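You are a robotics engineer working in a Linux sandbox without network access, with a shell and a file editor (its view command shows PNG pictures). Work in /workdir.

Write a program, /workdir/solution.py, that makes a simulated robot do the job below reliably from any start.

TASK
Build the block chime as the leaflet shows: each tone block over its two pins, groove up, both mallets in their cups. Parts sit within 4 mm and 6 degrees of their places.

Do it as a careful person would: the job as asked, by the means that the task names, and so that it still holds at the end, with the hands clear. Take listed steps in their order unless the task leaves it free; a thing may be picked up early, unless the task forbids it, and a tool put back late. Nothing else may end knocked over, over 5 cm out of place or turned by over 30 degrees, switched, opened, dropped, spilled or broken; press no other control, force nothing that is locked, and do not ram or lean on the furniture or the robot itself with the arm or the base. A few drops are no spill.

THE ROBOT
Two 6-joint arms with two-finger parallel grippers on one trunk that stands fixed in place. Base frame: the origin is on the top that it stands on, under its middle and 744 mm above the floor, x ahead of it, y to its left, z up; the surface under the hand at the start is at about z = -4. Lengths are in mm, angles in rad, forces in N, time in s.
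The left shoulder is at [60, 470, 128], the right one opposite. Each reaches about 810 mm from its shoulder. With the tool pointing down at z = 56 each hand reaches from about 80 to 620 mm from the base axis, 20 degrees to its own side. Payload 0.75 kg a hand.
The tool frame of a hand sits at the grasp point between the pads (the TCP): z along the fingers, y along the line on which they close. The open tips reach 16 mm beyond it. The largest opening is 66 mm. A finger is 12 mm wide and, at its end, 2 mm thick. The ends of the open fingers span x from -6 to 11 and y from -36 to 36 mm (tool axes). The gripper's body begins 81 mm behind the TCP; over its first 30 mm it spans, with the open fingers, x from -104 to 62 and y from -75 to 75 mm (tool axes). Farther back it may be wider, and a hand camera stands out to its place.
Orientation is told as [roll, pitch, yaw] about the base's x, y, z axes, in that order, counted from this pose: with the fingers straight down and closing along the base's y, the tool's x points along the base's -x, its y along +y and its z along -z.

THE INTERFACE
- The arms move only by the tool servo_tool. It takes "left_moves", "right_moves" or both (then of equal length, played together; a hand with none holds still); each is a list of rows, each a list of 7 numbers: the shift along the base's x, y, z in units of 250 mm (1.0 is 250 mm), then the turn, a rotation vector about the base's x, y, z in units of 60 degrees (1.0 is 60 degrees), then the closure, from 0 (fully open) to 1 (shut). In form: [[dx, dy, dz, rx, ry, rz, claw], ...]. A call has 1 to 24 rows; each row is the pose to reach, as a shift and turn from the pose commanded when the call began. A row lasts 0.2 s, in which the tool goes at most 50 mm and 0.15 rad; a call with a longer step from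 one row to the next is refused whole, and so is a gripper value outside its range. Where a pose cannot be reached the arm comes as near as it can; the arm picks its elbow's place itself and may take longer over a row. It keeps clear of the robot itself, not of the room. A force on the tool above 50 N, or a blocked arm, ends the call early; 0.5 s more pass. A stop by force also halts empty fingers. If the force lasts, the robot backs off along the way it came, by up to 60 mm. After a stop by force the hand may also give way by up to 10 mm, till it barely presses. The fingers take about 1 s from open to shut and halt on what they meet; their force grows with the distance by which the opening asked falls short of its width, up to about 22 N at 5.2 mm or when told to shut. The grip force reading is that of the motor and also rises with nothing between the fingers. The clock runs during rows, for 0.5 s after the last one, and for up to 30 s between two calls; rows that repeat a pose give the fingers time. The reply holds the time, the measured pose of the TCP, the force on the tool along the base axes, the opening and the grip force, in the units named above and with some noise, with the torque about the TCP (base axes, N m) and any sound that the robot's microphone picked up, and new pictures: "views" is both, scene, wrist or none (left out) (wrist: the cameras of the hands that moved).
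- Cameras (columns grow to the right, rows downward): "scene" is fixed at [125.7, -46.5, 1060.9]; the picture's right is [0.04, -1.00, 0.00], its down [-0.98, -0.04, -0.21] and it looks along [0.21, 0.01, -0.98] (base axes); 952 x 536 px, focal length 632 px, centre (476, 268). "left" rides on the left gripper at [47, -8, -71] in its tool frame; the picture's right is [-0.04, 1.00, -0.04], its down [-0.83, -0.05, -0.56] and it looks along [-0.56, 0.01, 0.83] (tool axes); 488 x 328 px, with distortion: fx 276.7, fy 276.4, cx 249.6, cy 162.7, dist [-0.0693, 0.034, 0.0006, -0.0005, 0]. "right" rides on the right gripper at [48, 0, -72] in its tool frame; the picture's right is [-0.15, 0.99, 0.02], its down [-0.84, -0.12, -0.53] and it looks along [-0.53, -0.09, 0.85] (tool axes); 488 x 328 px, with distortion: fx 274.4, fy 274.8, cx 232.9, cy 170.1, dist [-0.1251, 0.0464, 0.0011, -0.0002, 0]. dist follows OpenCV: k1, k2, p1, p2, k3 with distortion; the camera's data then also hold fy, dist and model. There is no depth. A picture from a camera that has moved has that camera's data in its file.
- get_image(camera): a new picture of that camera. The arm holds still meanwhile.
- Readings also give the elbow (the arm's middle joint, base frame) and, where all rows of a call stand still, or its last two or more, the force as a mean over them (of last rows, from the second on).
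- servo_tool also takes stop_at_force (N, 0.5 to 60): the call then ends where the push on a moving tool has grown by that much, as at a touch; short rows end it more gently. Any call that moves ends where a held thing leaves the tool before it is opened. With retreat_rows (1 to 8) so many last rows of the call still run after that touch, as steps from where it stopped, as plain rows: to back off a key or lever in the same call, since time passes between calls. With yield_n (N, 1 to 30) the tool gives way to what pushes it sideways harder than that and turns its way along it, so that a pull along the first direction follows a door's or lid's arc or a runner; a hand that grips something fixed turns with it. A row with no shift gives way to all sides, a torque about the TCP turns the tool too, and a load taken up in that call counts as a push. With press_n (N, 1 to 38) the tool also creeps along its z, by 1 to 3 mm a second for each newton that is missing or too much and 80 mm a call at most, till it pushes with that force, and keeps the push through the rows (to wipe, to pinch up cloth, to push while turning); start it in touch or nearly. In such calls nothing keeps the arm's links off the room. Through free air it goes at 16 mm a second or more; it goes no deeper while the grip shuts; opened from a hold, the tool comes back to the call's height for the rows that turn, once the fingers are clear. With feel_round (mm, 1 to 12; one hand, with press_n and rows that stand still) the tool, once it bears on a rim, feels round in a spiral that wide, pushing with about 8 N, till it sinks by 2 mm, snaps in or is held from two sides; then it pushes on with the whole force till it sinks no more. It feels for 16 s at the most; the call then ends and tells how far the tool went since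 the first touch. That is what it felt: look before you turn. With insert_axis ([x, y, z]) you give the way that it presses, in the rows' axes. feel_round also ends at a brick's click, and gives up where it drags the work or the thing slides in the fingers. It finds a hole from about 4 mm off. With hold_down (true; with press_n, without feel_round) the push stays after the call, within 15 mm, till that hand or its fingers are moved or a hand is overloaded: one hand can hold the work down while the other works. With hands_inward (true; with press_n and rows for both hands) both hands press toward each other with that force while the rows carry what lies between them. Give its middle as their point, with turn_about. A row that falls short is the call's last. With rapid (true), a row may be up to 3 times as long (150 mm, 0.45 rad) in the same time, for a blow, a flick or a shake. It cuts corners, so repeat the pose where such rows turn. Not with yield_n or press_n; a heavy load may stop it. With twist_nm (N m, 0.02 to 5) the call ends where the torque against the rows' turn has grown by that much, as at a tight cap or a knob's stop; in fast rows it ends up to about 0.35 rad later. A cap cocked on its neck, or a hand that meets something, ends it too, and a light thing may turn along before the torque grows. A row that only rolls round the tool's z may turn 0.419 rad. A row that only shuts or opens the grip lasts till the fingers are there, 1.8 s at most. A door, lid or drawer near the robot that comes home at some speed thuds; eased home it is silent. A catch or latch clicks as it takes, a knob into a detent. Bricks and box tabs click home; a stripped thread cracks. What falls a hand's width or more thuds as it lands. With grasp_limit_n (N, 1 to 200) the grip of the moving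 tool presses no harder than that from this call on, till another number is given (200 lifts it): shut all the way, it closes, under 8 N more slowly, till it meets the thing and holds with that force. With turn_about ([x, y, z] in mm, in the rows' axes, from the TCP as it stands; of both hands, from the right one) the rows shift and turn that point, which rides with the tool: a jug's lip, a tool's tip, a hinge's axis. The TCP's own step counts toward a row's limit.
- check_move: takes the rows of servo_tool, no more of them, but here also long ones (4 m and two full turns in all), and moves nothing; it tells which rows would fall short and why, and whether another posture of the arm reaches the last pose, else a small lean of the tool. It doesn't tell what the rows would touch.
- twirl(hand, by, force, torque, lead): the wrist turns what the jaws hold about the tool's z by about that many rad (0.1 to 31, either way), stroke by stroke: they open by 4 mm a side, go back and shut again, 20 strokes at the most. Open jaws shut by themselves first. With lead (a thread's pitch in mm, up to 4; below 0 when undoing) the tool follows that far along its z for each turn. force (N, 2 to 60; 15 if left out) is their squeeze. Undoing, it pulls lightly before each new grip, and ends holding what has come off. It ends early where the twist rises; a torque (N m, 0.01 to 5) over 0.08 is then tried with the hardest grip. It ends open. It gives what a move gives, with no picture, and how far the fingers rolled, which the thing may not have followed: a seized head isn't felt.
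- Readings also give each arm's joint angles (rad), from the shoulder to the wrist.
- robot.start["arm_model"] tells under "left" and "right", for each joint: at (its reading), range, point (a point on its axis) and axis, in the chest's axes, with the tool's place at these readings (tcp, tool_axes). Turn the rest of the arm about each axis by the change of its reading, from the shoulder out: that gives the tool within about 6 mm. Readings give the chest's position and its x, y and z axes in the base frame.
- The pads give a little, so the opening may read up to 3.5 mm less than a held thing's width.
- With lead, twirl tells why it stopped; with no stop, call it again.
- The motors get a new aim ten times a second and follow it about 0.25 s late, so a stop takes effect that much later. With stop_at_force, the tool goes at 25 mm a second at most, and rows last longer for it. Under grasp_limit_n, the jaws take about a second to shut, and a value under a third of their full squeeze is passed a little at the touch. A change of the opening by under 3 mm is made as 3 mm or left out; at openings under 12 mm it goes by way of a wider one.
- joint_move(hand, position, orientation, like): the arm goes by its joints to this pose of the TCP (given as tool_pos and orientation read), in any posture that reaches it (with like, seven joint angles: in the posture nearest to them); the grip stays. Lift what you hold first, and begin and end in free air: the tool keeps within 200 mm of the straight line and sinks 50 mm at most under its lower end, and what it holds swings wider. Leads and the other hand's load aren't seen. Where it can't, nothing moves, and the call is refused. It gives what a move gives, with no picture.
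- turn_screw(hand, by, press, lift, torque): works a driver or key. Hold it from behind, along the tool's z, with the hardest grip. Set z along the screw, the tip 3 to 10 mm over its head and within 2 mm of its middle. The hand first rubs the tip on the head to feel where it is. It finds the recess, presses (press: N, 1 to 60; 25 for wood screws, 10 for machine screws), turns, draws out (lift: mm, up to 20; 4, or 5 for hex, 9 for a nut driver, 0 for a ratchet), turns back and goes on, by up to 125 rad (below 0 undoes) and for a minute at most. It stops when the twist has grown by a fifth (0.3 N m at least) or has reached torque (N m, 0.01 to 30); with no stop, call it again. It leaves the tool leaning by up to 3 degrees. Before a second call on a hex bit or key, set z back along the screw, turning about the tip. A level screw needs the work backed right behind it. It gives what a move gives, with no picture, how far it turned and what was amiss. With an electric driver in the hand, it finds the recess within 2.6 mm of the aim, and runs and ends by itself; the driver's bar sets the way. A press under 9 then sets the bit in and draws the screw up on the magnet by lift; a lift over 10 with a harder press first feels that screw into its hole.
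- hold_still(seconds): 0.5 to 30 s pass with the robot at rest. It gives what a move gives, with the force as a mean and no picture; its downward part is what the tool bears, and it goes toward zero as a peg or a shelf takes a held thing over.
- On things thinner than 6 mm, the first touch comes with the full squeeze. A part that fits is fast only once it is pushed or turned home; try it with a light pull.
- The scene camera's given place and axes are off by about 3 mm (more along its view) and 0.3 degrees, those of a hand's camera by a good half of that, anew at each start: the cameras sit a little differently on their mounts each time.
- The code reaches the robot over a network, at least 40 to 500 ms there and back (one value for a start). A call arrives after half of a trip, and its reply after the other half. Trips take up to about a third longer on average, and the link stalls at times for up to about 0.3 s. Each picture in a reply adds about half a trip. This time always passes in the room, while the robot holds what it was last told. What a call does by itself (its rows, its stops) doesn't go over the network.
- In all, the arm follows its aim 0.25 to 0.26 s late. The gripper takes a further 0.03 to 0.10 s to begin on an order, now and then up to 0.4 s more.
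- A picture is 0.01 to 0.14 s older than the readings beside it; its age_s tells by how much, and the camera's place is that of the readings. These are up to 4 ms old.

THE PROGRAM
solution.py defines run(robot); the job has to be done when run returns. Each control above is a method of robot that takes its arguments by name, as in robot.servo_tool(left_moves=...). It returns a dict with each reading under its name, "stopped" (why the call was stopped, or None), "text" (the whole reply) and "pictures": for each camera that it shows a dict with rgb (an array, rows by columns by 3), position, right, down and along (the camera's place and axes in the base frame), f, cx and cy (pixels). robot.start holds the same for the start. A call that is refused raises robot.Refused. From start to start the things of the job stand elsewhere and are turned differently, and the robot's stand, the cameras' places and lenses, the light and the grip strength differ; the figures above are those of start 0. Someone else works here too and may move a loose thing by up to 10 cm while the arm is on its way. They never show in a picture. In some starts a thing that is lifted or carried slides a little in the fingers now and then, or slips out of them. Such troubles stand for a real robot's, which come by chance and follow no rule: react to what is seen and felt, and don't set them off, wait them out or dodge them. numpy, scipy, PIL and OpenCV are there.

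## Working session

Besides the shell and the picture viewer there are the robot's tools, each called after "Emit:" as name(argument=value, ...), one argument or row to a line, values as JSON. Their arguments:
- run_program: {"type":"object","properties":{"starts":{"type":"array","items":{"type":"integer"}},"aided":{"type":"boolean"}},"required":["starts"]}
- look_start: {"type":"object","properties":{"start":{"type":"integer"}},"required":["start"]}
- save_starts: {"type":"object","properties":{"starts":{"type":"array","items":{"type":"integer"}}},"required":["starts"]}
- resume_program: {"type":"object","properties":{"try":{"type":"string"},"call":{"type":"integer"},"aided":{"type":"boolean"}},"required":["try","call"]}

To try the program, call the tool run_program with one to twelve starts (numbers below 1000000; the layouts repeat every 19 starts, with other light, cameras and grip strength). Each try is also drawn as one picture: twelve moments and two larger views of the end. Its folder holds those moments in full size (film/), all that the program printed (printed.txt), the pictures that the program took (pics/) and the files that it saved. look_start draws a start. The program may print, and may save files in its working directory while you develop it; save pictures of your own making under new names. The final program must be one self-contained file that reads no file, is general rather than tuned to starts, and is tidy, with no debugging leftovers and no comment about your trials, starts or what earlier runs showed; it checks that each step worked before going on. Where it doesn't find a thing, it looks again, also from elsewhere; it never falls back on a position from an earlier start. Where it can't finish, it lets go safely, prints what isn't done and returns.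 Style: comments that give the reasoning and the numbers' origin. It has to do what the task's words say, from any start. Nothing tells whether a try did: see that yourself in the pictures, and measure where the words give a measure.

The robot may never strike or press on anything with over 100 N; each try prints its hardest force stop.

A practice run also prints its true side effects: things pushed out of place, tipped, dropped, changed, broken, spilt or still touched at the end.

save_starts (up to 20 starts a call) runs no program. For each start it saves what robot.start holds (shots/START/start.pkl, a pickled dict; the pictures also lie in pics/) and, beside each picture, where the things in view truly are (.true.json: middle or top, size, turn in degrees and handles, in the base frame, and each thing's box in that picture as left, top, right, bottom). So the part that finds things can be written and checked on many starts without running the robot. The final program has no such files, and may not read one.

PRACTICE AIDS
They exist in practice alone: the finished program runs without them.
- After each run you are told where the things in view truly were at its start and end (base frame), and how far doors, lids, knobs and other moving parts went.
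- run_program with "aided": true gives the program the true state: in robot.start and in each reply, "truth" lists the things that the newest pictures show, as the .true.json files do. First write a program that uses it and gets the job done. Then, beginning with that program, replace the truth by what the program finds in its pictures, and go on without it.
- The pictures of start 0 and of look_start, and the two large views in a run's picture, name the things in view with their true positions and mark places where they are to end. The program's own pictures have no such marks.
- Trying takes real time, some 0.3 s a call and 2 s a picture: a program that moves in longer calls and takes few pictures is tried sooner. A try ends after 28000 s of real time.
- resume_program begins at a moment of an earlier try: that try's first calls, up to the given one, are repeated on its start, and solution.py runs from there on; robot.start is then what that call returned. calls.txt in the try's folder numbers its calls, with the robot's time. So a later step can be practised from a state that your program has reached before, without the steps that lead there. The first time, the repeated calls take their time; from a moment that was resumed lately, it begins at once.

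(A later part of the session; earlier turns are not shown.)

```bash
cd /workdir && cat src/c_arm.py; cat t_lean.py; cat t_m.py; cat t_true.py
```

```text
# ---------------------------------------------------------------------------- the arms

FULL_OPENING = 66.0
FINGERTIP = 16.0        # beyond the tool's origin
# Friction: a first guess at how far a command must lead each joint before it moves, shoulder
# to wrist.  The second joint's grows with its load; this is with the wrist 500 mm out.
PLAY = np.array([1.2, 14.0, 6.0, 2.0, 2.5, 1.0]) * 1e-3
# The joints' ranges less a margin, in the angles of Arm.tool_at; the elbow stays a little bent.
LOWEST = np.array([-2.95, -1.5, 0.3, -2.95, 0.3, -2.95])
HIGHEST = np.array([2.95, 1.38, 2.85, 2.95, 2.1, 2.95])


class Arm:
    """One arm.  Its methods take and give the tool's real pose: the readings, corrected by
    the offsets of the joints and of the shoulder that the filter has learnt."""

    def __init__(self, robot, side, world):
        self.robot, self.side, self.world = robot, side, world
        model, chest = robot.start["arm_model"][side], np.array(robot.start["chest position"])
        self.shoulder, elbow, wrist = np.array(model["point"])[[1, 3, 5]] + chest
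        tool = shift(*model["tcp"] + chest)
        tool[:3, :3] = np.array(model["tool_axes"]).T
        self.links = norm(elbow - self.shoulder), norm(wrist - elbow), norm(tool[:3, 3] - wrist)
        self.reading = self.joints_for(tool)
        self.command = self.tool_at(self.reading)
        self.given_mount = inv(self.command) @ Picture(side, robot.start["pictures"][side]).pose

        self.keys = [(side, "joints"), (side, "shoulder"), (side, "mount")]
        world.set(self.keys[0], np.zeros(6), np.array([1, 1, 1, 3, 3, 3]) * DEG)
        world.set(self.keys[1], np.zeros(3), [3, 3, 3])
        world.set(self.keys[2], self.given_mount, spread(2.5, 0.2))
        world.arms[side] = self

        self.play, self.heading = PLAY, np.zeros(6)     # heading: each joint's last direction
        self.gap = self.opening = FULL_OPENING      # as read, and as asked for
        self.part = self.hold = None                # what it holds, and its pose in the tool
        self.source = self.width = None             # where that came from, and how wide it is
        self.force, self.calibrated = np.zeros(3), False

    def tool_at(self, joints):
        upper, fore, hand = self.links
        return (shift(*self.shoulder) @ turn(z=joints[0]) @ turn(y=joints[1]) @ shift(z=upper)
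                @ turn(y=joints[2]) @ shift(z=fore)
                @ turn(z=joints[3]) @ turn(y=joints[4]) @ turn(z=joints[5]) @ shift(z=hand))

    def joints_for(self, tool):
        """The inverse of tool_at, elbow up.  Out of reach, the elbow comes out straight."""
        upper, fore, hand = self.links
        wrist = tool[:3, 3] - hand * tool[:3, 2] - self.shoulder
        elbow = np.arccos(np.clip((wrist @ wrist - upper**2 - fore**2) / (2 * upper * fore), -1, 1))
        lift = (np.arctan2(norm(wrist[:2]), wrist[2])
                - np.arctan2(fore * np.sin(elbow), upper + fore * np.cos(elbow)))
        rest = (turn(z=bearing(wrist)) @ turn(y=lift + elbow)).T @ tool
        bend, roll = np.arccos(np.clip(rest[2, 2], -1, 1)), np.arctan2(rest[2, 1], -rest[2, 0])
        return np.array([bearing(wrist), lift, elbow, bearing(rest[:, 2]), bend, roll])

    def pose(self, reading=None, value=None):
        value = value or self.world.value
        joints = (self.reading if reading is None else reading) + value[self.side, "joints"]
        return shift(*value["stand"] + value[self.side, "shoulder"]) @ self.tool_at(joints)

    def reading_for(self, pose):
        value = self.world.value
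        moved = shift(*-value["stand"] - value[self.side, "shoulder"]) @ pose
        return self.joints_for(moved) - value[self.side, "joints"]

    def camera(self, given, value):
        reading = self.joints_for(given @ inv(self.given_mount))
        return self.pose(reading, value) @ value[self.side, "mount"]

    def reaches(self, pose):
        joints = self.reading_for(pose)
        return bool(((joints > LOWEST) & (joints < HIGHEST)).all())

    def drawn_in(self, pose, bend=0.29):
        """The pose, moved level towards the shoulder till the elbow is bent by so much and the
        wrist is off its stop."""
        inward = self.shoulder[:2] - pose[:2, 3]
        for _ in range(int((norm(inward) - 200) / 3)):
            joints = self.reading_for(pose)
            if joints[2] > bend and joints[4] < HIGHEST[4]:
                break
            pose = shift(*3 * inward / norm(inward)) @ pose
        return pose

    def swing(self, start, goal):
        """Poses from start to goal, a row apart.  They go round the shoulder and count the
        tool's yaw from the arm, so the wrist never winds through its stop."""
        def polar(pose):
            reach = pose[:3, 3] - self.shoulder
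            local = turn(z=-bearing(reach)) @ pose @ DOWN
            tilt = tilt_to(local[:3, 2])
            return np.r_[bearing(reach), norm(reach[:2]), reach[2], tilt[:2],
                         bearing((turn(*-tilt) @ local)[:, 0])]

        a, b = polar(start), polar(goal)
        change = abs(b - a)
        length = norm([change[0] * max(a[1], b[1]), *change[1:3]])
        angle = abs((b - a)[[0, 5]].sum()) + norm(change[3:5])
        count = int(max(length / 26, angle / 0.1)) + 1      # well inside a row's limits
        return [shift(*self.shoulder) @ turn(z=p[0]) @ shift(p[1], 0, p[2]) @ turn(*p[3:5])
                @ turn(z=p[5]) @ DOWN for p in np.linspace(a, b, count + 1)[1:]]

    def rows(self, commands):
        rows, spin = [], np.zeros(3)
        for pose in commands:
            step = offset(pose, self.command)
            # Past half a turn, keep counting the same way round.
            other_way = step[3:] * (1 - 2 * np.pi / max(norm(step[3:]), 1e-9))
            spin = min(step[3:], other_way, key=lambda option: norm(option - spin))
            rows.append(np.r_[step[:3] / 250, spin / (60 * DEG), 1 - self.opening / FULL_OPENING])
        return {self.side + "_moves": np.array(rows).tolist()}

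    def send(self, commands):
        steps = [self.command]
        for pose in commands:
            last, step = steps[-1], offset(pose, steps[-1])
            count = int(max(norm(step[:3]) / 48, norm(step[3:]) / 0.145)) + 1
            steps += [nudge(last, step * (i + 1) / count) for i in range(count)]
        for first in range(1, len(steps), 24):
            batch = steps[first:first + 24]
            reply = self.robot.servo_tool(**self.rows(batch))
            roll, pitch, yaw = reply[self.side + "_orientation"]
            tool = (shift(*reply[self.side + "_tool_pos"])
                    @ turn(z=yaw) @ turn(y=pitch) @ turn(x=roll) @ DOWN)
            self.reading, self.gap = self.joints_for(tool), reply[self.side + "_finger_gap"]
            self.command, self.force = batch[-1], np.array(reply[self.side + "_wrist_force"])
            if reply["stopped"] or "out of reach" in reply["text"]:     # the call ended early
                self.command, self.heading = tool, np.zeros(6)
                raise Setback(f"the {self.side} arm {reply['stopped'] or 'fell short'}")
            if self.part and self.gap < self.width / 2:
                raise Setback(f"the {self.part.name} slipped out of the fingers")

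    def follow(self, path, touching=False):
        """Move through these real poses, each joint commanded ahead by its play.  What the arm
        then falls short by in free air is sag, which the next moves make up for."""
        commands, start, came = [], self.reading, self.heading
        at, load = start, np.ones(6)
        for pose in path:
            aim = self.reading_for(pose)
            self.heading = np.where(abs(aim - at) > 7e-4, np.sign(aim - at), self.heading)
            load[1] = np.sin(aim[1:3].cumsum()) @ self.links[:2] / 500
            commands.append(self.tool_at(aim + self.play * load * self.heading))
            at = aim
        self.send(commands + commands[-1:])     # the extra row lets it come to rest
        DBG.moves.append((self.side, touching, start, at, 0, self.heading, self.reading, DBG.ncall, self.joints_for(commands[-1]), self.play))  #DBG
        if not touching:
            sag = offset(self.tool_at(at), self.tool_at(self.reading))
            self.command = nudge(self.command, -0.7 * sag.clip(-spread(20, 3), spread(20, 3)))
            turned_back = (self.heading - came) / 2 * (abs(at - start).max() < 0.12)
            lag = (at - self.reading).clip(-0.02, 0.02) * turned_back
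            self.play = (self.play + 0.1 * lag).clip(0.3 * PLAY, 2.5 * PLAY)

    def move(self, goal, touching=False):
        """A short, direct move.  Gives what is left of it."""
        self.follow(self.swing(self.pose(), goal), touching)
        DBG.log('    move', 'T' if touching else '', DBG.P(goal @ DOWN), 'left', offset(goal, self.pose()) / spread(1, 1), 'F', self.force)  #DBG
        return offset(goal, self.pose())

    def lower(self, goal):
        """A short step down; false if something is in the way.  A stretched arm also falls
        short in free air, but then reads no more upward force than its friction, about 4 N."""
        short = -self.move(goal, touching=True)[2]
        if short > 4.5 and self.force[2] < 7:
            self.move(shift(z=-min(short - 2, 5)) @ goal, touching=True)
        return offset(goal, self.pose())[2] > -4.5 and self.force[2] < 10

    def grip(self, opening):
        self.opening = min(opening, FULL_OPENING)
        self.send([self.command] * 2)

    def spread_fingers(self):
        """Let an empty hand open wide during its next move, for its camera's sake."""
        if not self.part:
            self.opening = FULL_OPENING

    def grips(self, width):
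        """The pads give, so the gap reads up to 3.5 mm less than the width."""
        return -5 < self.gap - width < 3

    def still_holds(self):
        """Fingers that have only just lost their load need a moment to shut."""
        with suppress(Setback):
            self.grip(0)
        return self.grips(self.width)

    def allows(self, path):
        """Whether the robot would take the tool that way without fouling itself."""
        path = path[::-(len(path) // 24 + 1)][::-1]
        reply = self.robot.check_move(**self.rows(self.tool_at(self.reading_for(p)) for p in path))
        if "would fall short" in reply["text"]: DBG.log('   check', reply['text'][:300])  #DBG
        return "would fall short" not in reply["text"]

    def can_descend_to(self, goal):
        above = self.drawn_in(shift(z=200 - goal[2, 3]) @ goal, 0.5)
        return self.allows([*map(self.drawn_in, self.swing(self.pose(), above)), goal])

    def boxes(self):
        """The room that the hand takes up."""
        sections, tool = finger_points(self.gap), self.pose()
        slices = [np.vstack(pair) for pair in zip(sections, sections[1:])]
        fingers = [((each.min(0) + each.max(0)) / 2, np.ptp(each, axis=0) / 2) for each in slices]
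        return [(tool @ shift(*middle), np.array(half)) for middle, half in GRIPPER_BOXES + fingers]

    def picture(self):
        picture = Picture(self.side, self.robot.get_image(camera=self.side)["pictures"][self.side])
        picture.mask_fingers(self.world.value[self.side, "mount"], self.gap)
        self.reading = self.joints_for(picture.pose @ inv(self.given_mount))
        # The errors change a little with posture and load, so the offsets may drift.
        self.world.loosen((self.side, "joints"), np.full(6, 0.01 * DEG))
        self.world.loosen((self.side, "shoulder"), np.full(3, 0.05))
        return picture


# -------------------------------------------------------------------------- clearances

def skin(middle, half, spacing=12):
    """Points on the surface of a box."""
    grid = np.array(list(itertools.product(
        *[np.linspace(-1, 1, int(2 * h / spacing) + 2) for h in half])))
    return middle + grid[abs(grid).max(1) == 1] * half


# The gripper behind its fingers, in the tool's frame: slide, motor, front and rear camera.
GRIPPER_BOXES = [((0, 0, -80), (30, 75, 18)), ((-4, 0, -150), (32, 38, 53)),
                 ((-70, 0, -117), (38, 23, 23)), ((54, 0, -80), (14, 15, 16))]
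GRIPPER = np.vstack([skin(*box) for box in GRIPPER_BOXES])


def finger_points(gap):
    """Points on both fingers, as cross-sections from the tip upwards."""
    sections = np.hstack([finger(gap, side) for side in (-1, 1)])
    sections = np.hstack([sections, sections[:, [0, 1, 4, 5]] * (0, 1, 1)])
    return np.vstack([np.linspace(a, b, 4, endpoint=False) for a, b in zip(sections, sections[1:])])


def slipped(part, hold):
    """What may become of a hold.  A ball turns any way between the pads; a bar turns flat to
    them, about their middle 8 mm beyond the tool's origin, and may then slide and swivel."""
    if part in MALLETS:
        return [nudge(hold, spread(0, (x, y, 0)))
                for x, y in itertools.product(range(-36, 37, 6), repeat=2)]
    across = hold[:3, abs(hold[1, :3]).argmax()]
    flat = turn(*np.cross(across, (0, across[1], 0))) @ shift(z=-8) @ hold
    return [shift(x, 0, z) @ turn(y=swivel * DEG) @ flat
            for x, z, swivel in itertools.product((0, -12, 12), (8, 16), range(-27, 28, 9))]


def clearance(points, boxes, limit=30.0):
    """The least distance of any point from any box; negative inside one."""
    least = limit
    low, high = points.min(0) - limit, points.max(0) + limit
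    for pose, half in boxes:
        extent = abs(pose[:3, :3]) @ half
        if ((pose[:3, 3] + extent > low) & (pose[:3, 3] - extent < high)).all():
            beyond = abs((points - pose[:3, 3]) @ pose[:3, :3]) - half
            least = min(least, (norm(beyond.clip(0), axis=1) + beyond.max(1).clip(None, 0)).min())
    return least


import glob,pickle,sys,re,dev,replay
from dev import *
np.set_printoptions(precision=1,suppress=True,floatmode='fixed',sign=' ')
for d in sorted(sum((glob.glob(f'runs/{r}_*') for r in sys.argv[1:]),[])):
    L=open(d+'/log.txt').read().split('\n')
    for i,l in enumerate(L):
        m=re.search(r'PLACED \w+ mallet \((.*?),(.*?),.*\[(.*)\]',l)
        if not m: continue
        fin=np.array(m[3].split(),float);pos=np.array(m.group(1,2),float)
        j=max(k for k in range(i) if 'move T' in L[k]);mv=re.search(r' y(\S+) t(\S+)\) left \[(.*?)\] F \[(.*?)\]',L[j])
        ft=np.array(re.search(r'feet \[(.*)\]',L[max(k for k in range(j) if 'feet' in L[k])])[1].split(),float)
        R=turn(z=float(mv[1])*DEG)[:3,:3]
        left=np.array(mv[3].split(),float)[:3];F=np.array(mv[4].split(),float)
        print(d[5:8],d[-3:],f'yaw-b {float(mv[1])-bearing(pos-(60,-470))/DEG:5.0f} t{float(mv[2]):4.0f}','feet',(ft@R)[:2],'ball',-left@R,'F',F@R,'final',fin@R,f'{norm(fin[:2]):.1f}')
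import glob,pickle,sys,dev
from dev import *
for d in sorted(sum((glob.glob(f'runs/{r}_*') for r in sys.argv[1:]),[])):
    try: snaps=pickle.load(open(d+'/rec.pkl','rb'))[3]
    except Exception: continue
    v=snaps[max(snaps)]['value'];s=v['scale'][0];row=[]
    for m in ('first mallet','second mallet'):
        p=apply(inv(v['base']),v[m][:3,3]);c=min(CUPS,key=lambda c:norm(p[:2]-np.array(c)*s))
        o=p-np.array([*c,BOARD_TOP+STICK_LENGTH])*s;row.append(f'({o[0]:5.1f},{o[1]:5.1f},{o[2]:4.1f}) |{norm(o[:2]):4.1f}|')
    print(d[5:],f'{s:.2f}',*row)
import numpy as np,sys
# base, 2 rails, 6 blocks, 2 mallets: x y z deg
for line in open(sys.argv[1]):
    n,*v=line.replace(';',' ').split();v=np.array(v,float).reshape(11,4);b=v[0];a=np.radians(b[3])
    p=(v[1:,:2]-b[:2])@np.array([[np.cos(a),-np.sin(a)],[np.sin(a),np.cos(a)]])
    nom=np.array([(-15,55*np.sign(q[1])) for q in p[:2]]+[(40*i-115,0) for i in range(6)]+[(131,30*np.sign(q[1])) for q in p[8:]])
    s=(p*nom).sum()/(nom**2).sum();e=np.linalg.norm(p-s*nom,axis=1)
    ang=v[1:9,3]-b[3]-np.r_[-7.125*np.sign(p[:2,1]),[90]*6];ang=abs((ang+90)%180-90)
    print(n,f's {s:.2f} rails {e[:2].max():.1f} blocks {e[2:8].max():.1f} mallets {e[8:].max():.1f} mm; turn {ang.max():.1f} deg; height spread',np.ptp(v[1:3,2]),np.ptp(v[3:9,2]),np.ptp(v[9:,2]),'rel',((v[[1,3,9],2]-b[2])/s).round())
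```

```bash
cd /workdir && cat src/a_parts.py
```

```text
"""Build the block chime: two rails on the base's dowels, six tone blocks over the rails'
pins from the longest to the shortest, then the two mallets into their cups.

A hole catches its pin only within about 2 mm, while the arms' readings are several
millimetres and degrees off.  So every picture is matched, edge by edge, against a model of
the kit, and one Kalman filter learns from these matches both where the parts are and how
wrong the arms and cameras are.  Each step is checked in a picture before the next begins.

Lengths are in mm, angles in rad, poses are 4 x 4 matrices.  The working frame is the
robot's base frame, raised or lowered so that the table top is z = 0.
"""
import itertools
from collections import namedtuple
from contextlib import suppress

import cv2
import numpy as np
from numpy.linalg import inv, norm

DEG = np.pi / 180
DOWN = np.diag([-1.0, 1.0, -1.0, 1.0])      # the tool at roll = pitch = yaw = 0


class Setback(Exception):
    """A step did not work out; the hand backs off and the step is begun again."""


# ------------------------------------------------------------------------------ poses

def shift(x=0.0, y=0.0, z=0.0):
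    pose = np.eye(4)
    pose[:3, 3] = x, y, z
    return pose


def turn(x=0.0, y=0.0, z=0.0):
    """The pose turned by a rotation vector."""
    pose = np.eye(4)
    pose[:3, :3] = cv2.Rodrigues(np.array([x, y, z], float))[0]
    return pose


def apply(pose, points):
    return np.asarray(points, float) @ pose[:3, :3].T + pose[:3, 3]


def offset(goal, start):
    """Shift and rotation vector, in the outer frame's axes, that lead from start to goal."""
    spin = cv2.Rodrigues(goal[:3, :3] @ start[:3, :3].T)[0].ravel()
    return np.r_[goal[:3, 3] - start[:3, 3], spin]


def nudge(pose, step):
    """The inverse of offset: the pose shifted, and turned about its own origin."""
    result = turn(*step[3:]) @ pose
    result[:3, 3] = pose[:3, 3] + step[:3]
    return result


def tilt_to(direction):
    """The shortest rotation vector that brings the z axis along a direction."""
    x, y, z = direction
    flat = np.hypot(x, y) + 1e-9
    return np.array([-y, x + 1e-9, 0.0]) * np.arctan2(flat, z) / flat


def bearing(vector):
    return np.arctan2(vector[1], vector[0])


def withdrawn(tool, distance):
    """A tool pose, drawn back as nearly straight up as the plane of its pads allows."""
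    way = (0, 0, 1) - tool[2, 1] * tool[:3, 1]
    return shift(*distance * way / norm(way)) @ tool


def levelled(tool):
    """A tool pose, turned about its origin to point straight down."""
    return nudge(tool, np.r_[0, 0, 0, -tilt_to(-tool[:3, 2])])


def spanning(a, b):
    """The level pose midway between two points, its x axis from a to b."""
    return shift(*(a + b) / 2) @ turn(z=bearing(b - a))


# ---------------------------------------------------------------------------- the kit

# The kit's proportions, measured in close-up pictures, for a base 300 mm long.  The one
# factor by which a particular kit is larger or smaller is estimated from its pictures.
BOARD = [(-149.65, -91.55), (149.65, -61.8), (149.65, 61.8), (-149.65, 91.55)]
BOARD_TOP = 15.0
DOWELS = [[(-95.0, 65.0 * side), (65.0, 45.0 * side)] for side in (-1, 1)]
DOWEL_TOP = 29.0
CUPS = [(131.0, -30.0), (131.0, 30.0)]
CUP_RADIUS, CUP_TOP = 11.0, 43.6
PINS = [((i - 2.5) * 40.31, 0.0) for i in range(6)]
RAIL_TOP, FELT_TOP, PIN_TOP = 19.0, 21.1, 42.8
BALL_RADIUS, STICK_RADIUS, STICK_LENGTH = 10.8, 3.95, 125.7     # length from the ball's middle

# Rough colours.  Only their ratios across an edge are used, so light and cast matter little.
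(TABLE, WOOD, WOOD_SIDE, WALNUT, WALNUT_SIDE, FELT, PIN, HOLE, DOWEL, BRASS, BRASS_SIDE,
 BORE, GROOVE, BALL, STICK) = range(15)
PALETTE = np.array([
    (100, 135, 145), (215, 180, 120), (130, 110, 70), (120, 78, 48), (40, 26, 18),
    (45, 90, 55), (140, 100, 20), (60, 45, 28), (165, 140, 85), (160, 125, 30), (85, 50, 8),
    (20, 12, 6), (85, 65, 45), (160, 30, 40), (140, 115, 70)], float)
# Two looks for each material: where the board's varnish glares, a stick is the darker one.
LOOKS = np.stack([PALETTE, PALETTE], axis=1)
LOOKS[STICK, 1] = (105, 81, 34)


class Shape:
    """Sample points on a thing's edges, and the convex solids it is made of, as seen from
    one eye point.  All in the thing's own frame; `up` is the room's vertical there."""

    def __init__(self, eye, up, held=False):
        self.eye, self.up, self.held = eye, up, held
        self.edges = []         # rows of point and tangent
        self.solids = []        # bounding planes, and the material of each

    def line(self, a, b, count, trim=0.0):
        a, b = np.array(a, float), np.array(b, float)
        tangent = (b - a) / norm(b - a)
        points = np.linspace(a + trim * tangent, b - trim * tangent, count + 2)[1:-1]
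        self.edges.append(np.c_[points, np.tile(tangent, (count, 1))])

    def arc(self, frame, radius, count, middle=0.0, span=2 * np.pi):
        angle = middle + ((np.arange(count) + 0.5) / count - 0.5) * span
        cos, sin, zero = np.cos(angle), np.sin(angle), np.zeros(count)
        self.edges.append(np.c_[apply(frame, radius * np.c_[cos, sin, zero]),
                                np.c_[-sin, cos, zero] @ frame[:3, :3].T])

    def flanks(self, centre, radius, low, high, count):
        """The two lines along which an upright cylinder's side turns out of sight."""
        towards = self.eye[:2] - centre
        spread = np.arccos(radius / max(radius, norm(towards)))
        for angle in bearing(towards) + np.array([-spread, spread]):
            x, y = centre + radius * np.array([np.cos(angle), np.sin(angle)])
            self.line((x, y, low), (x, y, high), count)

    def prism(self, corners, low, high, lit, shaded, frame=np.eye(4)):
        corners = np.array(corners, float)
        sides = (np.roll(corners, -1, 0) - corners)[:, ::-1] * (1, -1)
        sides /= norm(sides, axis=1, keepdims=True)
        normals = np.vstack([(0, 0, 1), (0, 0, -1), np.c_[sides, np.zeros(len(sides))]])
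        normals = normals @ frame[:3, :3].T
        reach = np.r_[high, -low, (sides * corners).sum(1)] + normals @ frame[:3, 3]
        self.solids.append((normals, reach, np.where(normals @ self.up > 0.7, lit, shaded)))

    def cylinder(self, centre, radius, low, high, lit, shaded, frame=np.eye(4)):
        angle = np.arange(12) * np.pi / 6
        corners = centre + 1.015 * radius * np.c_[np.cos(angle), np.sin(angle)]
        self.prism(corners, low, high, lit, shaded, frame)

    def hole(self, centre, radius, height, material=HOLE):
        """A hole, taken as a dark patch on the face at that height."""
        self.cylinder(centre, radius, height - 0.02, height + 0.02, material, material)
        self.arc(shift(*centre, height), radius, 12)

    def bar(self, half, count):
        """A wooden bar.  Only its upper face gives edges, as shadow blurs those at the foot.
        Aslant, or rolled over in a hand, its faces are lit anyhow, and its outline is used."""
        face, across = (2, 1) if abs(self.up[2]) > abs(self.up[1]) else (1, 2)
        rolled, aslant = self.up[2] < 0.85, abs(self.up[across]) > 0.45
        sides = (-1, 1) if aslant or rolled and self.held else (np.sign(self.up[face]),)
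        self.prism(rectangle(*half[:2]), 0, 2 * half[2], WOOD, WOOD if sides[1:] else WOOD_SIDE)
        for side in sides:
            corners = np.tile((0, 0, half[2]), (4, 1))
            corners[:, [0, across]] += rectangle(half[0], half[across])
            corners[:, face] += side * half[face]
            for i in range(4):      # without the marks on its top, the ends must count for more
                self.line(corners[i - 1], corners[i], count if i % 2 else 10 if rolled else 5)

    def cast(self, rays):
        """For rays from the eye: the multiple of each at which it hits, and what it hits."""
        nearest, seen = np.full(len(rays), np.inf), np.full(len(rays), TABLE)
        for normals, reach, materials in self.solids:
            slope = normals @ rays.T + 1e-12
            cross = (reach - normals @ self.eye)[:, None] / slope
            entries = np.where(slope < 0, cross, -np.inf)
            enter, leave = entries.max(0), np.where(slope > 0, cross, np.inf).min(0)
            hit = (enter > 0) & (enter < leave) & (enter < nearest)
            nearest[hit], seen[hit] = enter[hit], materials[entries[:, hit].argmax(0)]
        return nearest, seen


def rectangle(a, b):
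    return np.array([(-a, -b), (a, -b), (a, b), (-a, b)], float)


class Base:
    """Origin under the middle of the board, x towards the cups."""
    name = "base"
    half = np.array([149.65, 91.55, BOARD_TOP / 2])
    ends_from = 110     # edges beyond this x, to either side, are those that mark its ends
    rolls = (0,)        # degrees about its x axis at which it can lie
    # The room that a thing takes up is a list of boxes: middle and half sizes.
    boxes = ([((x, 0, 7.5), (25, 77.5 - x / 10, 7.5)) for x in range(-125, 126, 50)]
             + [((*c, 22), (4, 4, 7)) for pair in DOWELS for c in pair]
             + [((*c, 29), (CUP_RADIUS, CUP_RADIUS, 15)) for c in CUPS])

    def draw(self, shape):
        shape.prism(BOARD, 0, BOARD_TOP, WALNUT, WALNUT_SIDE)
        for i, z in itertools.product(range(4), (0, BOARD_TOP)):    # the corners are rounded
            shape.line((*BOARD[i - 1], z), (*BOARD[i], z), 32 if i % 2 else 18, trim=12)
        for c in DOWELS[0] + DOWELS[1]:
            shape.cylinder(c, 3.85, BOARD_TOP, DOWEL_TOP - 4, DOWEL, DOWEL)
            shape.cylinder(c, 2.9, BOARD_TOP, DOWEL_TOP, DOWEL, DOWEL)
            shape.flanks(c, 3.85, BOARD_TOP, DOWEL_TOP - 4, 3)
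            shape.arc(shift(*c, DOWEL_TOP), 2.9, 3, bearing(c - shape.eye[:2]), 1.7)
        for c in CUPS:
            shape.cylinder(c, CUP_RADIUS, BOARD_TOP, CUP_TOP, BRASS, BRASS_SIDE)
            shape.arc(shift(*c, CUP_TOP), CUP_RADIUS, 16)
            shape.hole(c, 4.45, CUP_TOP, BORE)


class Rail:
    """Origin under its middle, x along it."""
    half = np.array([117.8, 10.0, RAIL_TOP / 2])
    ends_from, rolls = 72, (0, 90)
    feet = np.array([(-80.6, 0, 0), (80.6, 0, 0)])      # the points that must meet their mates
    depth = DOWEL_TOP - BOARD_TOP                       # how far it sinks from there
    boxes = [((0, 0, RAIL_TOP / 2), half)] + [((*c, 31), (2.5, 2.5, 12)) for c in PINS]

    def __init__(self, name):
        self.name = name

    def draw(self, shape):
        shape.bar(self.half, 36)
        for foot, z in itertools.product(self.feet, (0, RAIL_TOP)):
            shape.hole(foot[:2], 4.8, z)
        pin = PIN if shape.up[2] > 0.5 else BRASS   # lying, they show boldly against the table
        for c in PINS:
            away = bearing(c - shape.eye[:2])
            shape.cylinder(c, 7.85, RAIL_TOP, FELT_TOP, FELT, FELT)
            shape.arc(shift(*c, RAIL_TOP), 7.85, 7, away + np.pi, np.pi)
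            shape.arc(shift(*c, FELT_TOP), 7.85, 7, away, np.pi)
            shape.cylinder(c, 2.42, RAIL_TOP, PIN_TOP - 1.5, pin, pin)
            if norm(shape.eye) < 400:       # from further off a pin is under 3 px wide
                shape.flanks(c, 2.42, FELT_TOP, PIN_TOP - 2, 4)


class Block:
    """Origin under its middle, x along it.  Each is 10 mm shorter than the one before."""
    ends_from, rolls = 20, (0, 90, 180)
    depth = PIN_TOP - FELT_TOP

    def __init__(self, index, name, colour):
        self.index, self.colour = index, colour
        self.name = name + " block"
        self.half = np.array([82.4 - 5 * index, 13.0, 8.9])
        self.feet = np.array([(-1, 0, 0), (1, 0, 0)]) * (67.5 - 5 * index)
        self.boxes = [((0, 0, self.half[2]), self.half)]

    def draw(self, shape):
        top = 2 * self.half[2]
        shape.bar(self.half, 24)
        for foot, z in itertools.product(self.feet, (0, top)):
            shape.hole(foot[:2], 3.65, z)
        groove = rectangle(57.85 - 5 * self.index, 6.3)
        shape.prism(groove, top - 0.02, top + 0.02, GROOVE, GROOVE)
        for i in range(4):
            shape.line((*groove[i - 1], top), (*groove[i], top), 16 if i % 2 else 3)


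class Mallet:
    """Origin in the middle of the ball, the stick along -z."""
    half = np.full(3, BALL_RADIUS)
    ends_from = np.inf
    feet = np.array([(0, 0, -STICK_LENGTH)])
    depth = CUP_TOP - BOARD_TOP
    boxes = [((0, 0, 0), half - 1), ((0, 0, -STICK_LENGTH / 2), (4, 4, STICK_LENGTH / 2))]

    def __init__(self, name):
        self.name = name

    def draw(self, shape):
        axis = np.zeros(2)
        nearer = BALL_RADIUS ** 2 / max(norm(shape.eye), 2 * BALL_RADIUS)
        outline = turn(*tilt_to(shape.eye)) @ shift(z=nearer)   # the ball: a disc facing the eye
        radius = np.sqrt(BALL_RADIUS ** 2 - nearer ** 2)
        shape.cylinder(axis, radius, -0.1, 0.1, BALL, BALL, outline)
        shape.arc(outline, radius, 28)
        lies = shape.up[2] < 0.9
        colour = WOOD if lies else STICK
        # A little thin, or seen end-on the solid's corners would hide the stick's flanks.
        shape.cylinder(axis, 0.98 * STICK_RADIUS, -STICK_LENGTH, 1 - BALL_RADIUS, colour, colour)
        if lies or shape.held:      # in a socket it leans anyhow, and only the ball is of use
            shape.flanks(axis, STICK_RADIUS, -STICK_LENGTH, -BALL_RADIUS, 20)
            shape.arc(shift(z=1 - STICK_LENGTH), STICK_RADIUS, 7, bearing(shape.eye), 2.0)


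BASE = Base()
RAILS = [Rail("first rail"), Rail("second rail")]
BLOCKS = [Block(index, *entry) for index, entry in enumerate([
    ("red", (150, 40, 40)), ("orange", (180, 95, 30)), ("yellow", (170, 140, 30)),
    ("green", (60, 110, 50)), ("blue", (50, 70, 140)), ("purple", (100, 60, 130))])]
MALLETS = [Mallet("first mallet"), Mallet("second mallet")]
PARTS = [BASE] + RAILS + BLOCKS + MALLETS
```

```bash
cd /workdir && export OMP_NUM_THREADS=1 && ls runs | sed 's/_.*//' | uniq -c | tail -12; python t_lean.py 035 032 031
```

```text
      2 024
      1 025
      1 026
      1 027
      9 028
      9 029
      9 030
      9 031
      9 032
      1 033
     10 034
      8 035
031 218 yaw-b   -65 t  29 feet [-0.0  0.5] ball [-0.3 -0.9 -0.6] F [ 3.3  4.4  6.2] final [-0.4  0.2 -1.8] 0.4
031 218 yaw-b    74 t  18 feet [ 0.0  0.2] ball [-0.7 -0.1 -0.8] F [ 1.7 -2.7  8.4] final [ 2.0 -0.9 -2.0] 2.2
031 219 yaw-b   -76 t  62 feet [ 2.4  0.2] ball [ 0.2 -0.3  2.0] F [ 0.5  1.0  1.9] final [-2.7 -3.5 -2.3] 4.4
031 219 yaw-b     1 t  10 feet [-0.7  0.2] ball [-1.9 -0.1  1.1] F [ 0.6  0.4  3.8] final [ 4.3  3.9 -0.8] 5.8
031 220 yaw-b     1 t   9 feet [-1.4  0.6] ball [-1.7 -0.5 -0.2] F [ 0.3 -1.0  1.8] final [-1.5  0.6 -2.3] 1.7
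031 220 yaw-b     8 t   6 feet [-1.9  0.5] ball [-0.3 -0.1  1.6] F [ 1.2  0.6  3.5] final [-5.3  2.5 -0.4] 5.8
031 221 yaw-b     2 t   7 feet [-1.1  0.1] ball [-0.8  0.2 -0.2] F [ 1.7 -0.6  4.0] final [ 2.1  0.2 -1.6] 2.1
031 221 yaw-b    -1 t   7 feet [-1.7 -0.5] ball [-0.9  0.1 -0.0] F [ 1.2 -0.3  2.6] final [ 0.5  2.9 -1.0] 2.9
031 222 yaw-b     3 t   7 feet [-0.0 -0.3] ball [-0.1  0.3  0.8] F [ 2.5 -0.3  2.5] final [ 2.2  0.3 -1.0] 2.2
031 222 yaw-b    -0 t   8 feet [-1.0  0.6] ball [-1.5 -0.2  1.0] F [ 1.1  1.2  3.1] final [-0.3  2.0 -0.8] 2.0
031 224 yaw-b     4 t  10 feet [-0.8 -0.5] ball [-1.7 -0.4 -0.1] F [ 2.6 -0.8  7.1] final [-1.8 -0.7 -1.6] 2.0
031 224 yaw-b     1 t   7 feet [-0.6  0.1] ball [-0.7  0.7  0.4] F [ 1.2  0.6  2.4] final [-2.3  5.5 -1.1] 6.0
031 225 yaw-b  -119 t  46 feet [ 2.2 -0.9] ball [ 1.4 -1.0 -0.3] F [ 0.5  2.9  3.8] final [ 3.6 -0.8 -1.1] 3.7
031 225 yaw-b    98 t  64 feet [ 1.7 -1.2] ball [-0.1  0.9  2.3] F [ 1.8 -1.4  2.6] final [ 8.0  2.4 -0.6] 8.4
031 225 yaw-b    69 t   5 feet [-0.8 -0.7] ball [ 0.5  0.3  0.2] F [ 2.2 -6.8 12.9] final [ 5.8 -0.9 -0.6] 5.9
031 225 yaw-b    65 t  67 feet [ 1.2 -0.8] ball [ 1.2  0.5  5.4] F [-0.0 -0.6  2.0] final [-0.3 -0.0  5.6] 0.3
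031 226 yaw-b     1 t   7 feet [-0.3 -0.3] ball [-1.4 -0.3 -0.6] F [ 1.8 -0.6  6.3] final [-0.4 -0.2 -1.8] 0.5
031 226 yaw-b    -2 t  13 feet [-1.0 -0.9] ball [-0.5 -0.0  0.6] F [ 1.7  0.6  2.3] final [ 0.3 -1.4 -0.9] 1.5
031 227 yaw-b     5 t   9 feet [-0.4  0.6] ball [-2.8  0.6 -2.2] F [ 1.7  0.3  3.2] final [-2.6  0.7 -2.3] 2.7
031 227 yaw-b     1 t   7 feet [-0.1  0.5] ball [-1.2  1.3  0.9] F [ 1.7 -0.1  3.0] final [ 7.1  1.5 -0.9] 7.3
031 227 yaw-b     2 t   5 feet [-1.4  0.1] ball [-2.2 -0.7 -0.7] F [ 1.0  0.1  3.1] final [-2.3 -3.6 -1.3] 4.2
032 228 yaw-b     3 t   6 feet [ 0.7  0.1] ball [-0.7 -0.2  1.2] F [ 1.4  0.7  2.8] final [ 7.7 -1.5 -1.5] 7.9
032 228 yaw-b    13 t   5 feet [ 0.6  0.8] ball [-1.1  0.6 -0.1] F [ 2.5 -1.5  5.9] final [-1.9  0.8 -1.6] 2.1
032 228 yaw-b     1 t   7 feet [-1.0  1.1] ball [-0.7 -0.4 -0.1] F [-0.0 -0.6  2.2] final [ 1.7  0.1 -0.9] 1.7
032 230 yaw-b     1 t   9 feet [-0.1  0.4] ball [-0.5  0.1 -0.2] F [ 0.1  0.3  1.1] final [-1.3 -0.5 -1.6] 1.4
032 230 yaw-b     8 t   6 feet [-2.1  0.4] ball [-1.2  1.2  1.7] F [ 1.1 -1.3  2.7] final [-5.7  1.4  0.0] 5.8
032 231 yaw-b    -3 t   8 feet [-1.0  0.0] ball [-0.6  0.0 -1.2] F [ 2.6  1.4  3.1] final [ 1.1 -0.6 -2.2] 1.2
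032 231 yaw-b    -8 t   7 feet [-0.7  0.3] ball [-0.9  0.2 -0.8] F [ 1.0  1.2  4.1] final [-0.7  0.3 -0.8] 0.8
032 232 yaw-b     0 t  10 feet [ 0.3  0.2] ball [-0.9  0.2 -0.1] F [ 2.4  0.6  7.1] final [ 8.4 -1.4 -1.4] 8.6
032 232 yaw-b     0 t   4 feet [ 0.2 -0.4] ball [-0.4 -0.5  0.1] F [ 0.5  0.1  3.2] final [ 2.5 -2.2 -1.1] 3.3
032 232 yaw-b    -4 t  10 feet [ 0.4  0.4] ball [-0.4 -0.2 -0.0] F [ 2.6 -0.1 10.1] final [ 0.6 -0.5 -0.7] 0.8
032 233 yaw-b    -8 t   6 feet [-0.2 -0.6] ball [-1.2 -0.6 -0.9] F [ 0.1  0.4  2.3] final [ 0.4 -0.1 -2.5] 0.4
032 233 yaw-b    -9 t   5 feet [-1.5 -0.2] ball [ 0.5  0.3 -0.2] F [-0.2  0.8  2.4] final [ 4.8  0.4 -1.6] 4.8
032 234 yaw-b     2 t   7 feet [-0.7  0.3] ball [-1.5 -0.1 -0.7] F [ 2.2 -0.0  5.4] final [-1.1  1.2 -2.0] 1.6
032 234 yaw-b    -1 t   9 feet [-0.4  0.2] ball [-0.8  0.1  1.2] F [ 1.0  0.7  2.9] final [ 2.9 -0.4 -0.3] 2.9
032 235 yaw-b     1 t   6 feet [ 0.3  0.4] ball [-0.7 -0.0 -0.3] F [ 0.9 -0.5  2.9] final [-0.9 -0.4 -2.3] 1.0
032 235 yaw-b     6 t   9 feet [ 0.4 -0.1] ball [-0.0 -0.3 -0.1] F [ 1.2  0.5  2.5] final [ 7.4 -0.5 -0.9] 7.4
032 235 yaw-b    -4 t   6 feet [-0.0  0.5] ball [-0.5  0.2  1.0] F [ 0.3 -0.3  2.4] final [ 7.4 -0.4 -1.1] 7.4
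032 235 yaw-b    -4 t   5 feet [ 0.0 -0.1] ball [-0.1 -0.4  1.6] F [ 0.0 -0.4  3.0] final [-3.1  1.0 -0.5] 3.2
032 236 yaw-b    -2 t   7 feet [ 0.4 -0.2] ball [-1.4  0.0  0.9] F [ 0.4 -0.7  2.8] final [ 5.6  2.8 -2.1] 6.3
032 236 yaw-b    -2 t   7 feet [ 2.5 -0.9] ball [ 0.2 -0.6 -0.4] F [ 1.1 -0.4  3.1] final [ 2.8  0.5 -2.5] 2.9
032 236 yaw-b    -5 t  10 feet [ 1.3 -0.9] ball [ 0.5 -0.7  0.1] F [ 2.4 -0.5 11.0] final [ 6.6 -3.2 -1.2] 7.3
032 236 yaw-b    -7 t   7 feet [ 2.4 -1.4] ball [ 1.0 -0.6 -0.3] F [ 0.7  0.3  3.0] final [ 1.0  0.9 -1.5] 1.3
032 237 yaw-b   -52 t  31 feet [ 0.2 -1.4] ball [-0.3 -0.9 -1.0] F [ 2.2 -0.5  3.4] final [-5.6 -0.2 -2.0] 5.6
032 237 yaw-b    74 t  20 feet [-0.7  0.4] ball [-0.7  0.5  2.0] F [  4.6 -12.3   2.1] final [-2.0 -3.5 -1.5] 4.0
032 237 yaw-b    12 t   5 feet [ 0.1 -1.6] ball [ 0.8  0.4 -0.6] F [-3.4 -6.8 10.3] final [-4.4 -1.1 -2.6] 4.6
035 249 yaw-b     1 t  10 feet [-0.4  0.7] ball [-0.1 -0.2  0.5] F [ 1.1  0.1  6.8] final [ 1.4  0.1  0.2] 1.4
035 249 yaw-b    -2 t   8 feet [ 0.3  0.2] ball [-0.6 -0.1  0.6] F [ 0.9 -0.1  4.2] final [ 1.1  0.5  0.6] 1.2
035 250 yaw-b    -3 t   6 feet [-2.2  0.0] ball [-1.0 -0.7  1.0] F [ 0.9 -0.2  2.3] final [-0.1 -1.9 -0.4] 1.9
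035 250 yaw-b    -8 t   8 feet [-0.5 -0.4] ball [ 0.8 -0.5  1.2] F [ 0.8  1.0  8.2] final [ 1.9 -0.0 -0.1] 1.9
035 251 yaw-b    -0 t  10 feet [-0.8 -0.6] ball [ 0.3  1.0 -0.1] F [ 1.6 -0.3  5.7] final [ 5.9  3.7  0.0] 7.0
035 251 yaw-b     1 t   6 feet [-0.8  0.6] ball [-1.5  0.2  0.9] F [  3.4   0.0  10.2] final [ 6.0 -1.5  0.1] 6.2
035 251 yaw-b     0 t   5 feet [-0.8  0.8] ball [-0.5 -0.8  1.0] F [ 0.2  0.8  7.5] final [-4.6 -1.0  0.1] 4.7
035 251 yaw-b    -1 t  10 feet [-2.1  0.7] ball [-1.7  1.3  0.1] F [ 0.2  1.2  1.3] final [ 4.0  4.0 -0.1] 5.6
035 251 yaw-b    -4 t  10 feet [-0.4 -0.5] ball [-0.7  0.9  0.5] F [ 0.6  0.8  2.3] final [ 0.6  0.9 -0.1] 1.1
035 252 yaw-b    -9 t   8 feet [-1.8  0.5] ball [-1.2 -0.7  0.8] F [ 0.9 -0.2  5.1] final [-2.3 -2.9  0.2] 3.7
035 252 yaw-b    -9 t   6 feet [-0.8 -0.6] ball [-1.2 -0.1  0.7] F [ 0.4 -0.3  2.3] final [ 1.7  1.0 -0.0] 2.0
035 253 yaw-b     2 t   6 feet [-1.9  0.2] ball [-1.1  0.4  0.0] F [  4.9   0.1  10.9] final [ 6.4 -1.5 -0.3] 6.6
035 253 yaw-b     2 t   4 feet [-2.3  0.5] ball [-1.7  0.5  0.7] F [ 2.1 -0.9  3.4] final [-5.0 -1.8 -0.0] 5.4
035 253 yaw-b     2 t  10 feet [-1.8  0.6] ball [-2.3  0.7 -0.2] F [ 1.9 -0.4  2.9] final [-1.5  0.5 -0.1] 1.6
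035 253 yaw-b    -1 t   9 feet [-2.3  0.2] ball [-1.3  0.3  1.7] F [ 1.1 -0.4  2.4] final [-1.1  0.5  0.8] 1.2
035 254 yaw-b     1 t   7 feet [ 1.5  0.1] ball [ 0.7 -0.6  0.3] F [-0.4  0.3  7.9] final [-5.2  2.4 -0.1] 5.8
035 254 yaw-b     1 t  11 feet [ 1.4 -0.1] ball [ 0.7 -0.3  2.0] F [-0.6  0.6  3.0] final [ 6.1 -1.5  0.6] 6.2
035 254 yaw-b     1 t   6 feet [ 1.2 -0.8] ball [-1.4 -0.2  1.9] F [ 1.1  0.1  2.5] final [ 7.0 -1.5  0.3] 7.2
035 254 yaw-b     0 t   4 feet [-1.6 -0.6] ball [ 0.0 -0.5  2.8] F [ 1.6 -0.2  2.4] final [-5.9  1.5  0.6] 6.1
035 254 yaw-b   -14 t  11 feet [ 0.2  0.3] ball [-0.5 -0.7  1.6] F [-1.5 -0.4  4.8] final [ 1.3  4.6  0.3] 4.8
035 255 yaw-b    -2 t   7 feet [ 0.4 -0.2] ball [-1.5 -0.1  1.5] F [ 1.0  0.8  2.2] final [ 2.5  1.8  1.0] 3.1
035 255 yaw-b    -6 t   9 feet [-1.7 -0.0] ball [-1.2 -0.2  0.7] F [ 2.0  0.4  5.1] final [-0.4  0.6  0.8] 0.8
035 256 yaw-b   -61 t  28 feet [ 0.6  0.4] ball [ 2.3  0.1  0.9] F [ 4.5  5.2  9.1] final [ 3.1  0.6  0.7] 3.1
035 256 yaw-b    71 t  19 feet [ 0.3 -0.8] ball [-0.5 -0.7  1.2] F [ 0.0 -0.6  2.6] final [-6.0 -3.4  0.8] 6.9
035 256 yaw-b  -203 t   8 feet [-1.4 -0.4] ball [-0.3 -1.0  1.5] F [  2.3   7.4  11.8] final [-4.6 -1.9  0.7] 5.0
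```

```bash
cd /workdir && cat build.py; echo ------; cat s_drop.py; echo ------; cat src/z_dbg.py; echo; grep -n "mallet" runs/035_start254/log.txt | grep -E "PICK|PLACED" | cut -c1-200
```

```text
import glob,sys,re
fs=sorted(glob.glob('/workdir/src/[a-y]_*.py'));body=''.join(open(f).read() for f in fs)
dev=body+open('/workdir/src/z_dbg.py').read()
final=''.join(l for l in body.splitlines(True) if '#DBG' not in l)
open('/workdir/dev.py','w').write(dev);open('/workdir/final.py','w').write(final)
if sys.argv[1:2]==['resume']:    # build.py resume RUN:START CALL [script.py]
    import pickle,base64,zlib,numpy as np,replay,dev as D
    start,calls,moves,snaps=pickle.load(open(replay.folder(sys.argv[2])+'/rec.pkl','rb'));n=int(sys.argv[3]);sn=snaps[n]
    start=dict(start,pictures={k:dict(p,rgb=np.zeros((9,9,3),np.uint8)) for k,p in start['pictures'].items()})
    for side,a in zip(('right','left'),sn['arms']):
        if 'command' not in a:
            class R: pass
            R.start=start;m=[m for m in moves if m[0]==side and m[7]<=n][-1]
            a.update(command=D.Arm(R,side,D.World()).tool_at(m[3]+m[4]+np.array([1.2,13,6,2.5,4,1.5])*1e-3*m[5]),sag=m[4],heading=m[5],calibrated=True)
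    dev+='\nRESUME = %r\n'%base64.b64encode(zlib.compress(pickle.dumps((start,sn,n))))
    if len(sys.argv)>4: dev+=open(sys.argv[4]).read()
if len(sys.argv)>1: open('/workdir/solution.py','w').write(final if sys.argv[1]=='final' else dev)
------

# practice only: let parts fall or lie wrongly on purpose, to exercise the recovery
MOST_STEPS = 45
DROPS = globals().get('DROPS') or {1: 'seat', 2: 'side', 3: 'flip', 4: 'seat', 6: 'over', 7: 'side'}
_fit = Builder.fit
def roll_on(self, giver, part, face):
    sc = self.world.scale; taker = self.other(giver)
    spot = self.free_spots(part, self.arms)[0] @ resting(part, face, sc)
    self.calibrate(taker, BASE); self.park(taker)
    o = HANDOVER @ turn(z=0 if giver.side == 'right' else np.pi) @ resting(part, face - 46, sc)
    if giver.part: o = min((o @ turn(z=w) for w in (0, np.pi)), key=lambda g: abs(giver.reading_for(g @ inv(giver.hold))[5]))
    else: o = self.pick(giver, part, o)
    self.travel(giver, o @ inv(giver.hold))
    with suppress(Setback): self.look(giver)
    self.lay_down(taker, self.pick(taker, part, spot))
def fit(self, arm, number, planned):
    part = arm.part; how = DROPS.pop(len(self.chime()) - 1, None)
    if how is None: return _fit(self, arm, number, planned)
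    DBG.log('SABOTAGE', part.name, how)
    if how in ('side', 'flip'):
        roll_on(self, arm, part, 90)
        if how == 'flip': roll_on(self, arm, part, 180)
        self.world.forget(part); self.doubted.add(part)
    else:
        off = shift(7, 9, part.depth + 14) @ turn(z=.06) if how == 'seat' else shift(20, 30, 50) @ turn(z=.5)
        self.travel(arm, planned @ off @ inv(arm.hold))
        arm.grip(40); arm.move(shift(z=50) @ arm.pose()); arm.grip(0)
    raise Setback('dropped on purpose ' + part.name)
Builder.fit = fit
------


# ==== development only ====
import pickle, time, traceback
class DBG:
    ncc = {}; routes = {}; verbose = False; lines = []; edges = None; hook = None; ncall = 0
    @staticmethod
    def log(*a):
        with np.printoptions(precision=2, suppress=True, linewidth=200):
            s = f'[{DBG.ncall}] ' + ' '.join(f'{x:.2f}' if isinstance(x, (float, np.floating)) else str(x) for x in a)
        DBG.lines.append(s)
        if DBG.verbose: print(s)
    @staticmethod
    def P(T): return f'({T[0,3]:.1f},{T[1,3]:.1f},{T[2,3]:.1f} y{bearing(T[:3,0])/DEG:.1f} t{np.arccos(np.clip(T[2,2],-1,1))/DEG:.1f})'
    @staticmethod
    def S(s): return f'{s.hits}/{s.count}' + ('' if s.fits else '!') + ('' if min([1]+s.shares) > .7 else str([round(float(x),2) for x in s.shares]))
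    @staticmethod
    def cand(part, pose, value, s):
        DBG.log('   cand', part.name, DBG.ncc.get(pose.tobytes(), 0.), DBG.P(value[part]), 's', round(value['scale'][0], 3).__str__(), DBG.S(s))
    moves = []
    @staticmethod
    def look(b, arm, pic, sg):
        w = b.world
        s = ' '.join(f"{p.name.replace('first ','1').replace('second ','2')[:3]}:{DBG.S(x)}" for p, x in sg.items() if x.count)
        if arm and arm.part: DBG.log('  look', s, 'hold', DBG.P(DOWN @ arm.hold), 'd', offset(arm.hold, DBG.old) / spread(1, 1))
        else: DBG.log('  look', pic.camera, s, f's {w.scale:.4f}', *([w.value[arm.side, 'joints'] / DEG] if arm else []))
        DBG.snap(b)
    snaps = {}
    @staticmethod
    def snap(b):
        w = b.world; N = lambda k: getattr(k, 'name', k)
        DBG.snaps[DBG.ncall] = dict(value={N(k): v.copy() for k, v in w.value.items()}, rows={N(k): v for k, v in w.rows.items()}, cov=w.cov.copy(),
            known=[p.name for p in w.known], doubted=[p.name for p in b.doubted], disturbed=[p.name for p in b.disturbed], leaflets=b.leaflets,
            arms=[dict(reading=a.reading, gap=a.gap, opening=a.opening, part=N(a.part), hold=a.hold, command=a.command, source=a.source, width=a.width, play=a.play, heading=a.heading, calibrated=a.calibrated) for a in b.arms])
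    @staticmethod
    def restore(b, sn):
        w = b.world; P = {p.name: p for p in PARTS}; K = lambda k: P.get(k, k)
        w.value = {K(k): v.copy() for k, v in sn['value'].items()}; w.rows = {K(k): v for k, v in sn['rows'].items()}; w.cov = sn['cov'].copy(); w.known = [P[k] for k in sn['known']]
        b.doubted = {P[k] for k in sn['doubted']}; b.leaflets = sn['leaflets']; b.disturbed = {P[k] for k in sn.get('disturbed', [])}
        for a, d in zip(b.arms, sn['arms']): a.__dict__.update(d); a.part = P.get(a.part); a.width = a.width or a.gap + 2; b.disturbed |= {a.part} - {None}

class Recorder:
    def __init__(s, robot): s.robot = robot; s.start = robot.start; s.Refused = robot.Refused; s.calls = []
    def __getattr__(s, name):
        def call(**kw):
            DBG.ncall += 1
            try: r = getattr(s.robot, name)(**kw)
            except s.Refused as e: s.calls.append((name, kw, str(e))); raise
            s.calls.append((name, kw, r)); return r
        return call
_run = run
def run(robot):
    rec = Recorder(robot); t0 = time.time()
    try:
        if 'RESUME' in globals():
            import base64, zlib
            rec.start, sn, DBG.ncall = pickle.loads(zlib.decompress(base64.b64decode(RESUME))); rec.calls = [('old', {}, '')] * DBG.ncall
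            b = Builder(rec); DBG.restore(b, sn); globals().get('script', Builder.build)(b)
        else: _run(rec)
    except Exception: DBG.log('CRASH', traceback.format_exc()[-700:])
    DBG.log('END calls', DBG.ncall, 'pics', sum(c[0] == 'get_image' for c in rec.calls), 'real s', time.time() - t0, 'cpu', time.process_time())
    open('log.txt', 'w').write('\n'.join(DBG.lines) + '\n')
    def pack(r):
        if not isinstance(r, dict) or not r.get('pictures'): return r
        return dict(r, pictures={k: dict(p, rgb=cv2.imencode('.png', p['rgb'])[1]) for k, p in r['pictures'].items()})
    pickle.dump((rec.start, [(n, k, pack(r)) for n, k, r in rec.calls], DBG.moves, DBG.snaps), open('rec.pkl', 'wb'))
    print(DBG.lines[-1])

406:[467] PICK second mallet right (237.0,-363.4,131.0 y0.1 t0.0) cost 0.02 grasp (1.2,0.7,2.3 y30.0 t8.0) open 35.63
436:[501] PLACED second mallet (407.3,-272.8,140.8 y0.3 t0.1) [-5.75 -0.53 -0.07] False
438:[503] PICK second mallet right (407.3,-272.8,140.8 y0.3 t0.1) cost 0.01 grasp (1.2,0.7,2.3 y30.0 t8.0) open 35.63
477:[546] PLACED second mallet (418.4,-270.5,141.5 y-0.1 t0.3) [6.   1.73 0.6 ] False
479:[548] PICK second mallet right (418.4,-270.5,141.5 y-0.1 t0.3) cost 0.01 grasp (1.2,0.7,2.3 y30.0 t8.0) open 35.63
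507:[580] PLACED second mallet (418.8,-270.6,141.2 y-0.1 t0.3) [6.85 2.2  0.35] False
509:[582] PICK second mallet right (418.8,-270.6,141.2 y-0.1 t0.3) cost 0.01 grasp (1.2,0.7,2.3 y30.0 t8.0) open 35.63
539:[616] PLACED second mallet (406.3,-274.4,141.5 y-0.0 t0.1) [-5.84 -1.65  0.64] True
540:[616] PICK first mallet right (231.2,-425.9,131.0 y0.1 t0.0) cost 0.10 grasp (1.3,0.0,2.3 y0.0 t8.0) open 35.63
570:[650] PLACED first mallet (351.1,-267.8,141.2 y19.8 t0.3) [-0.43  4.78  0.33] True
```

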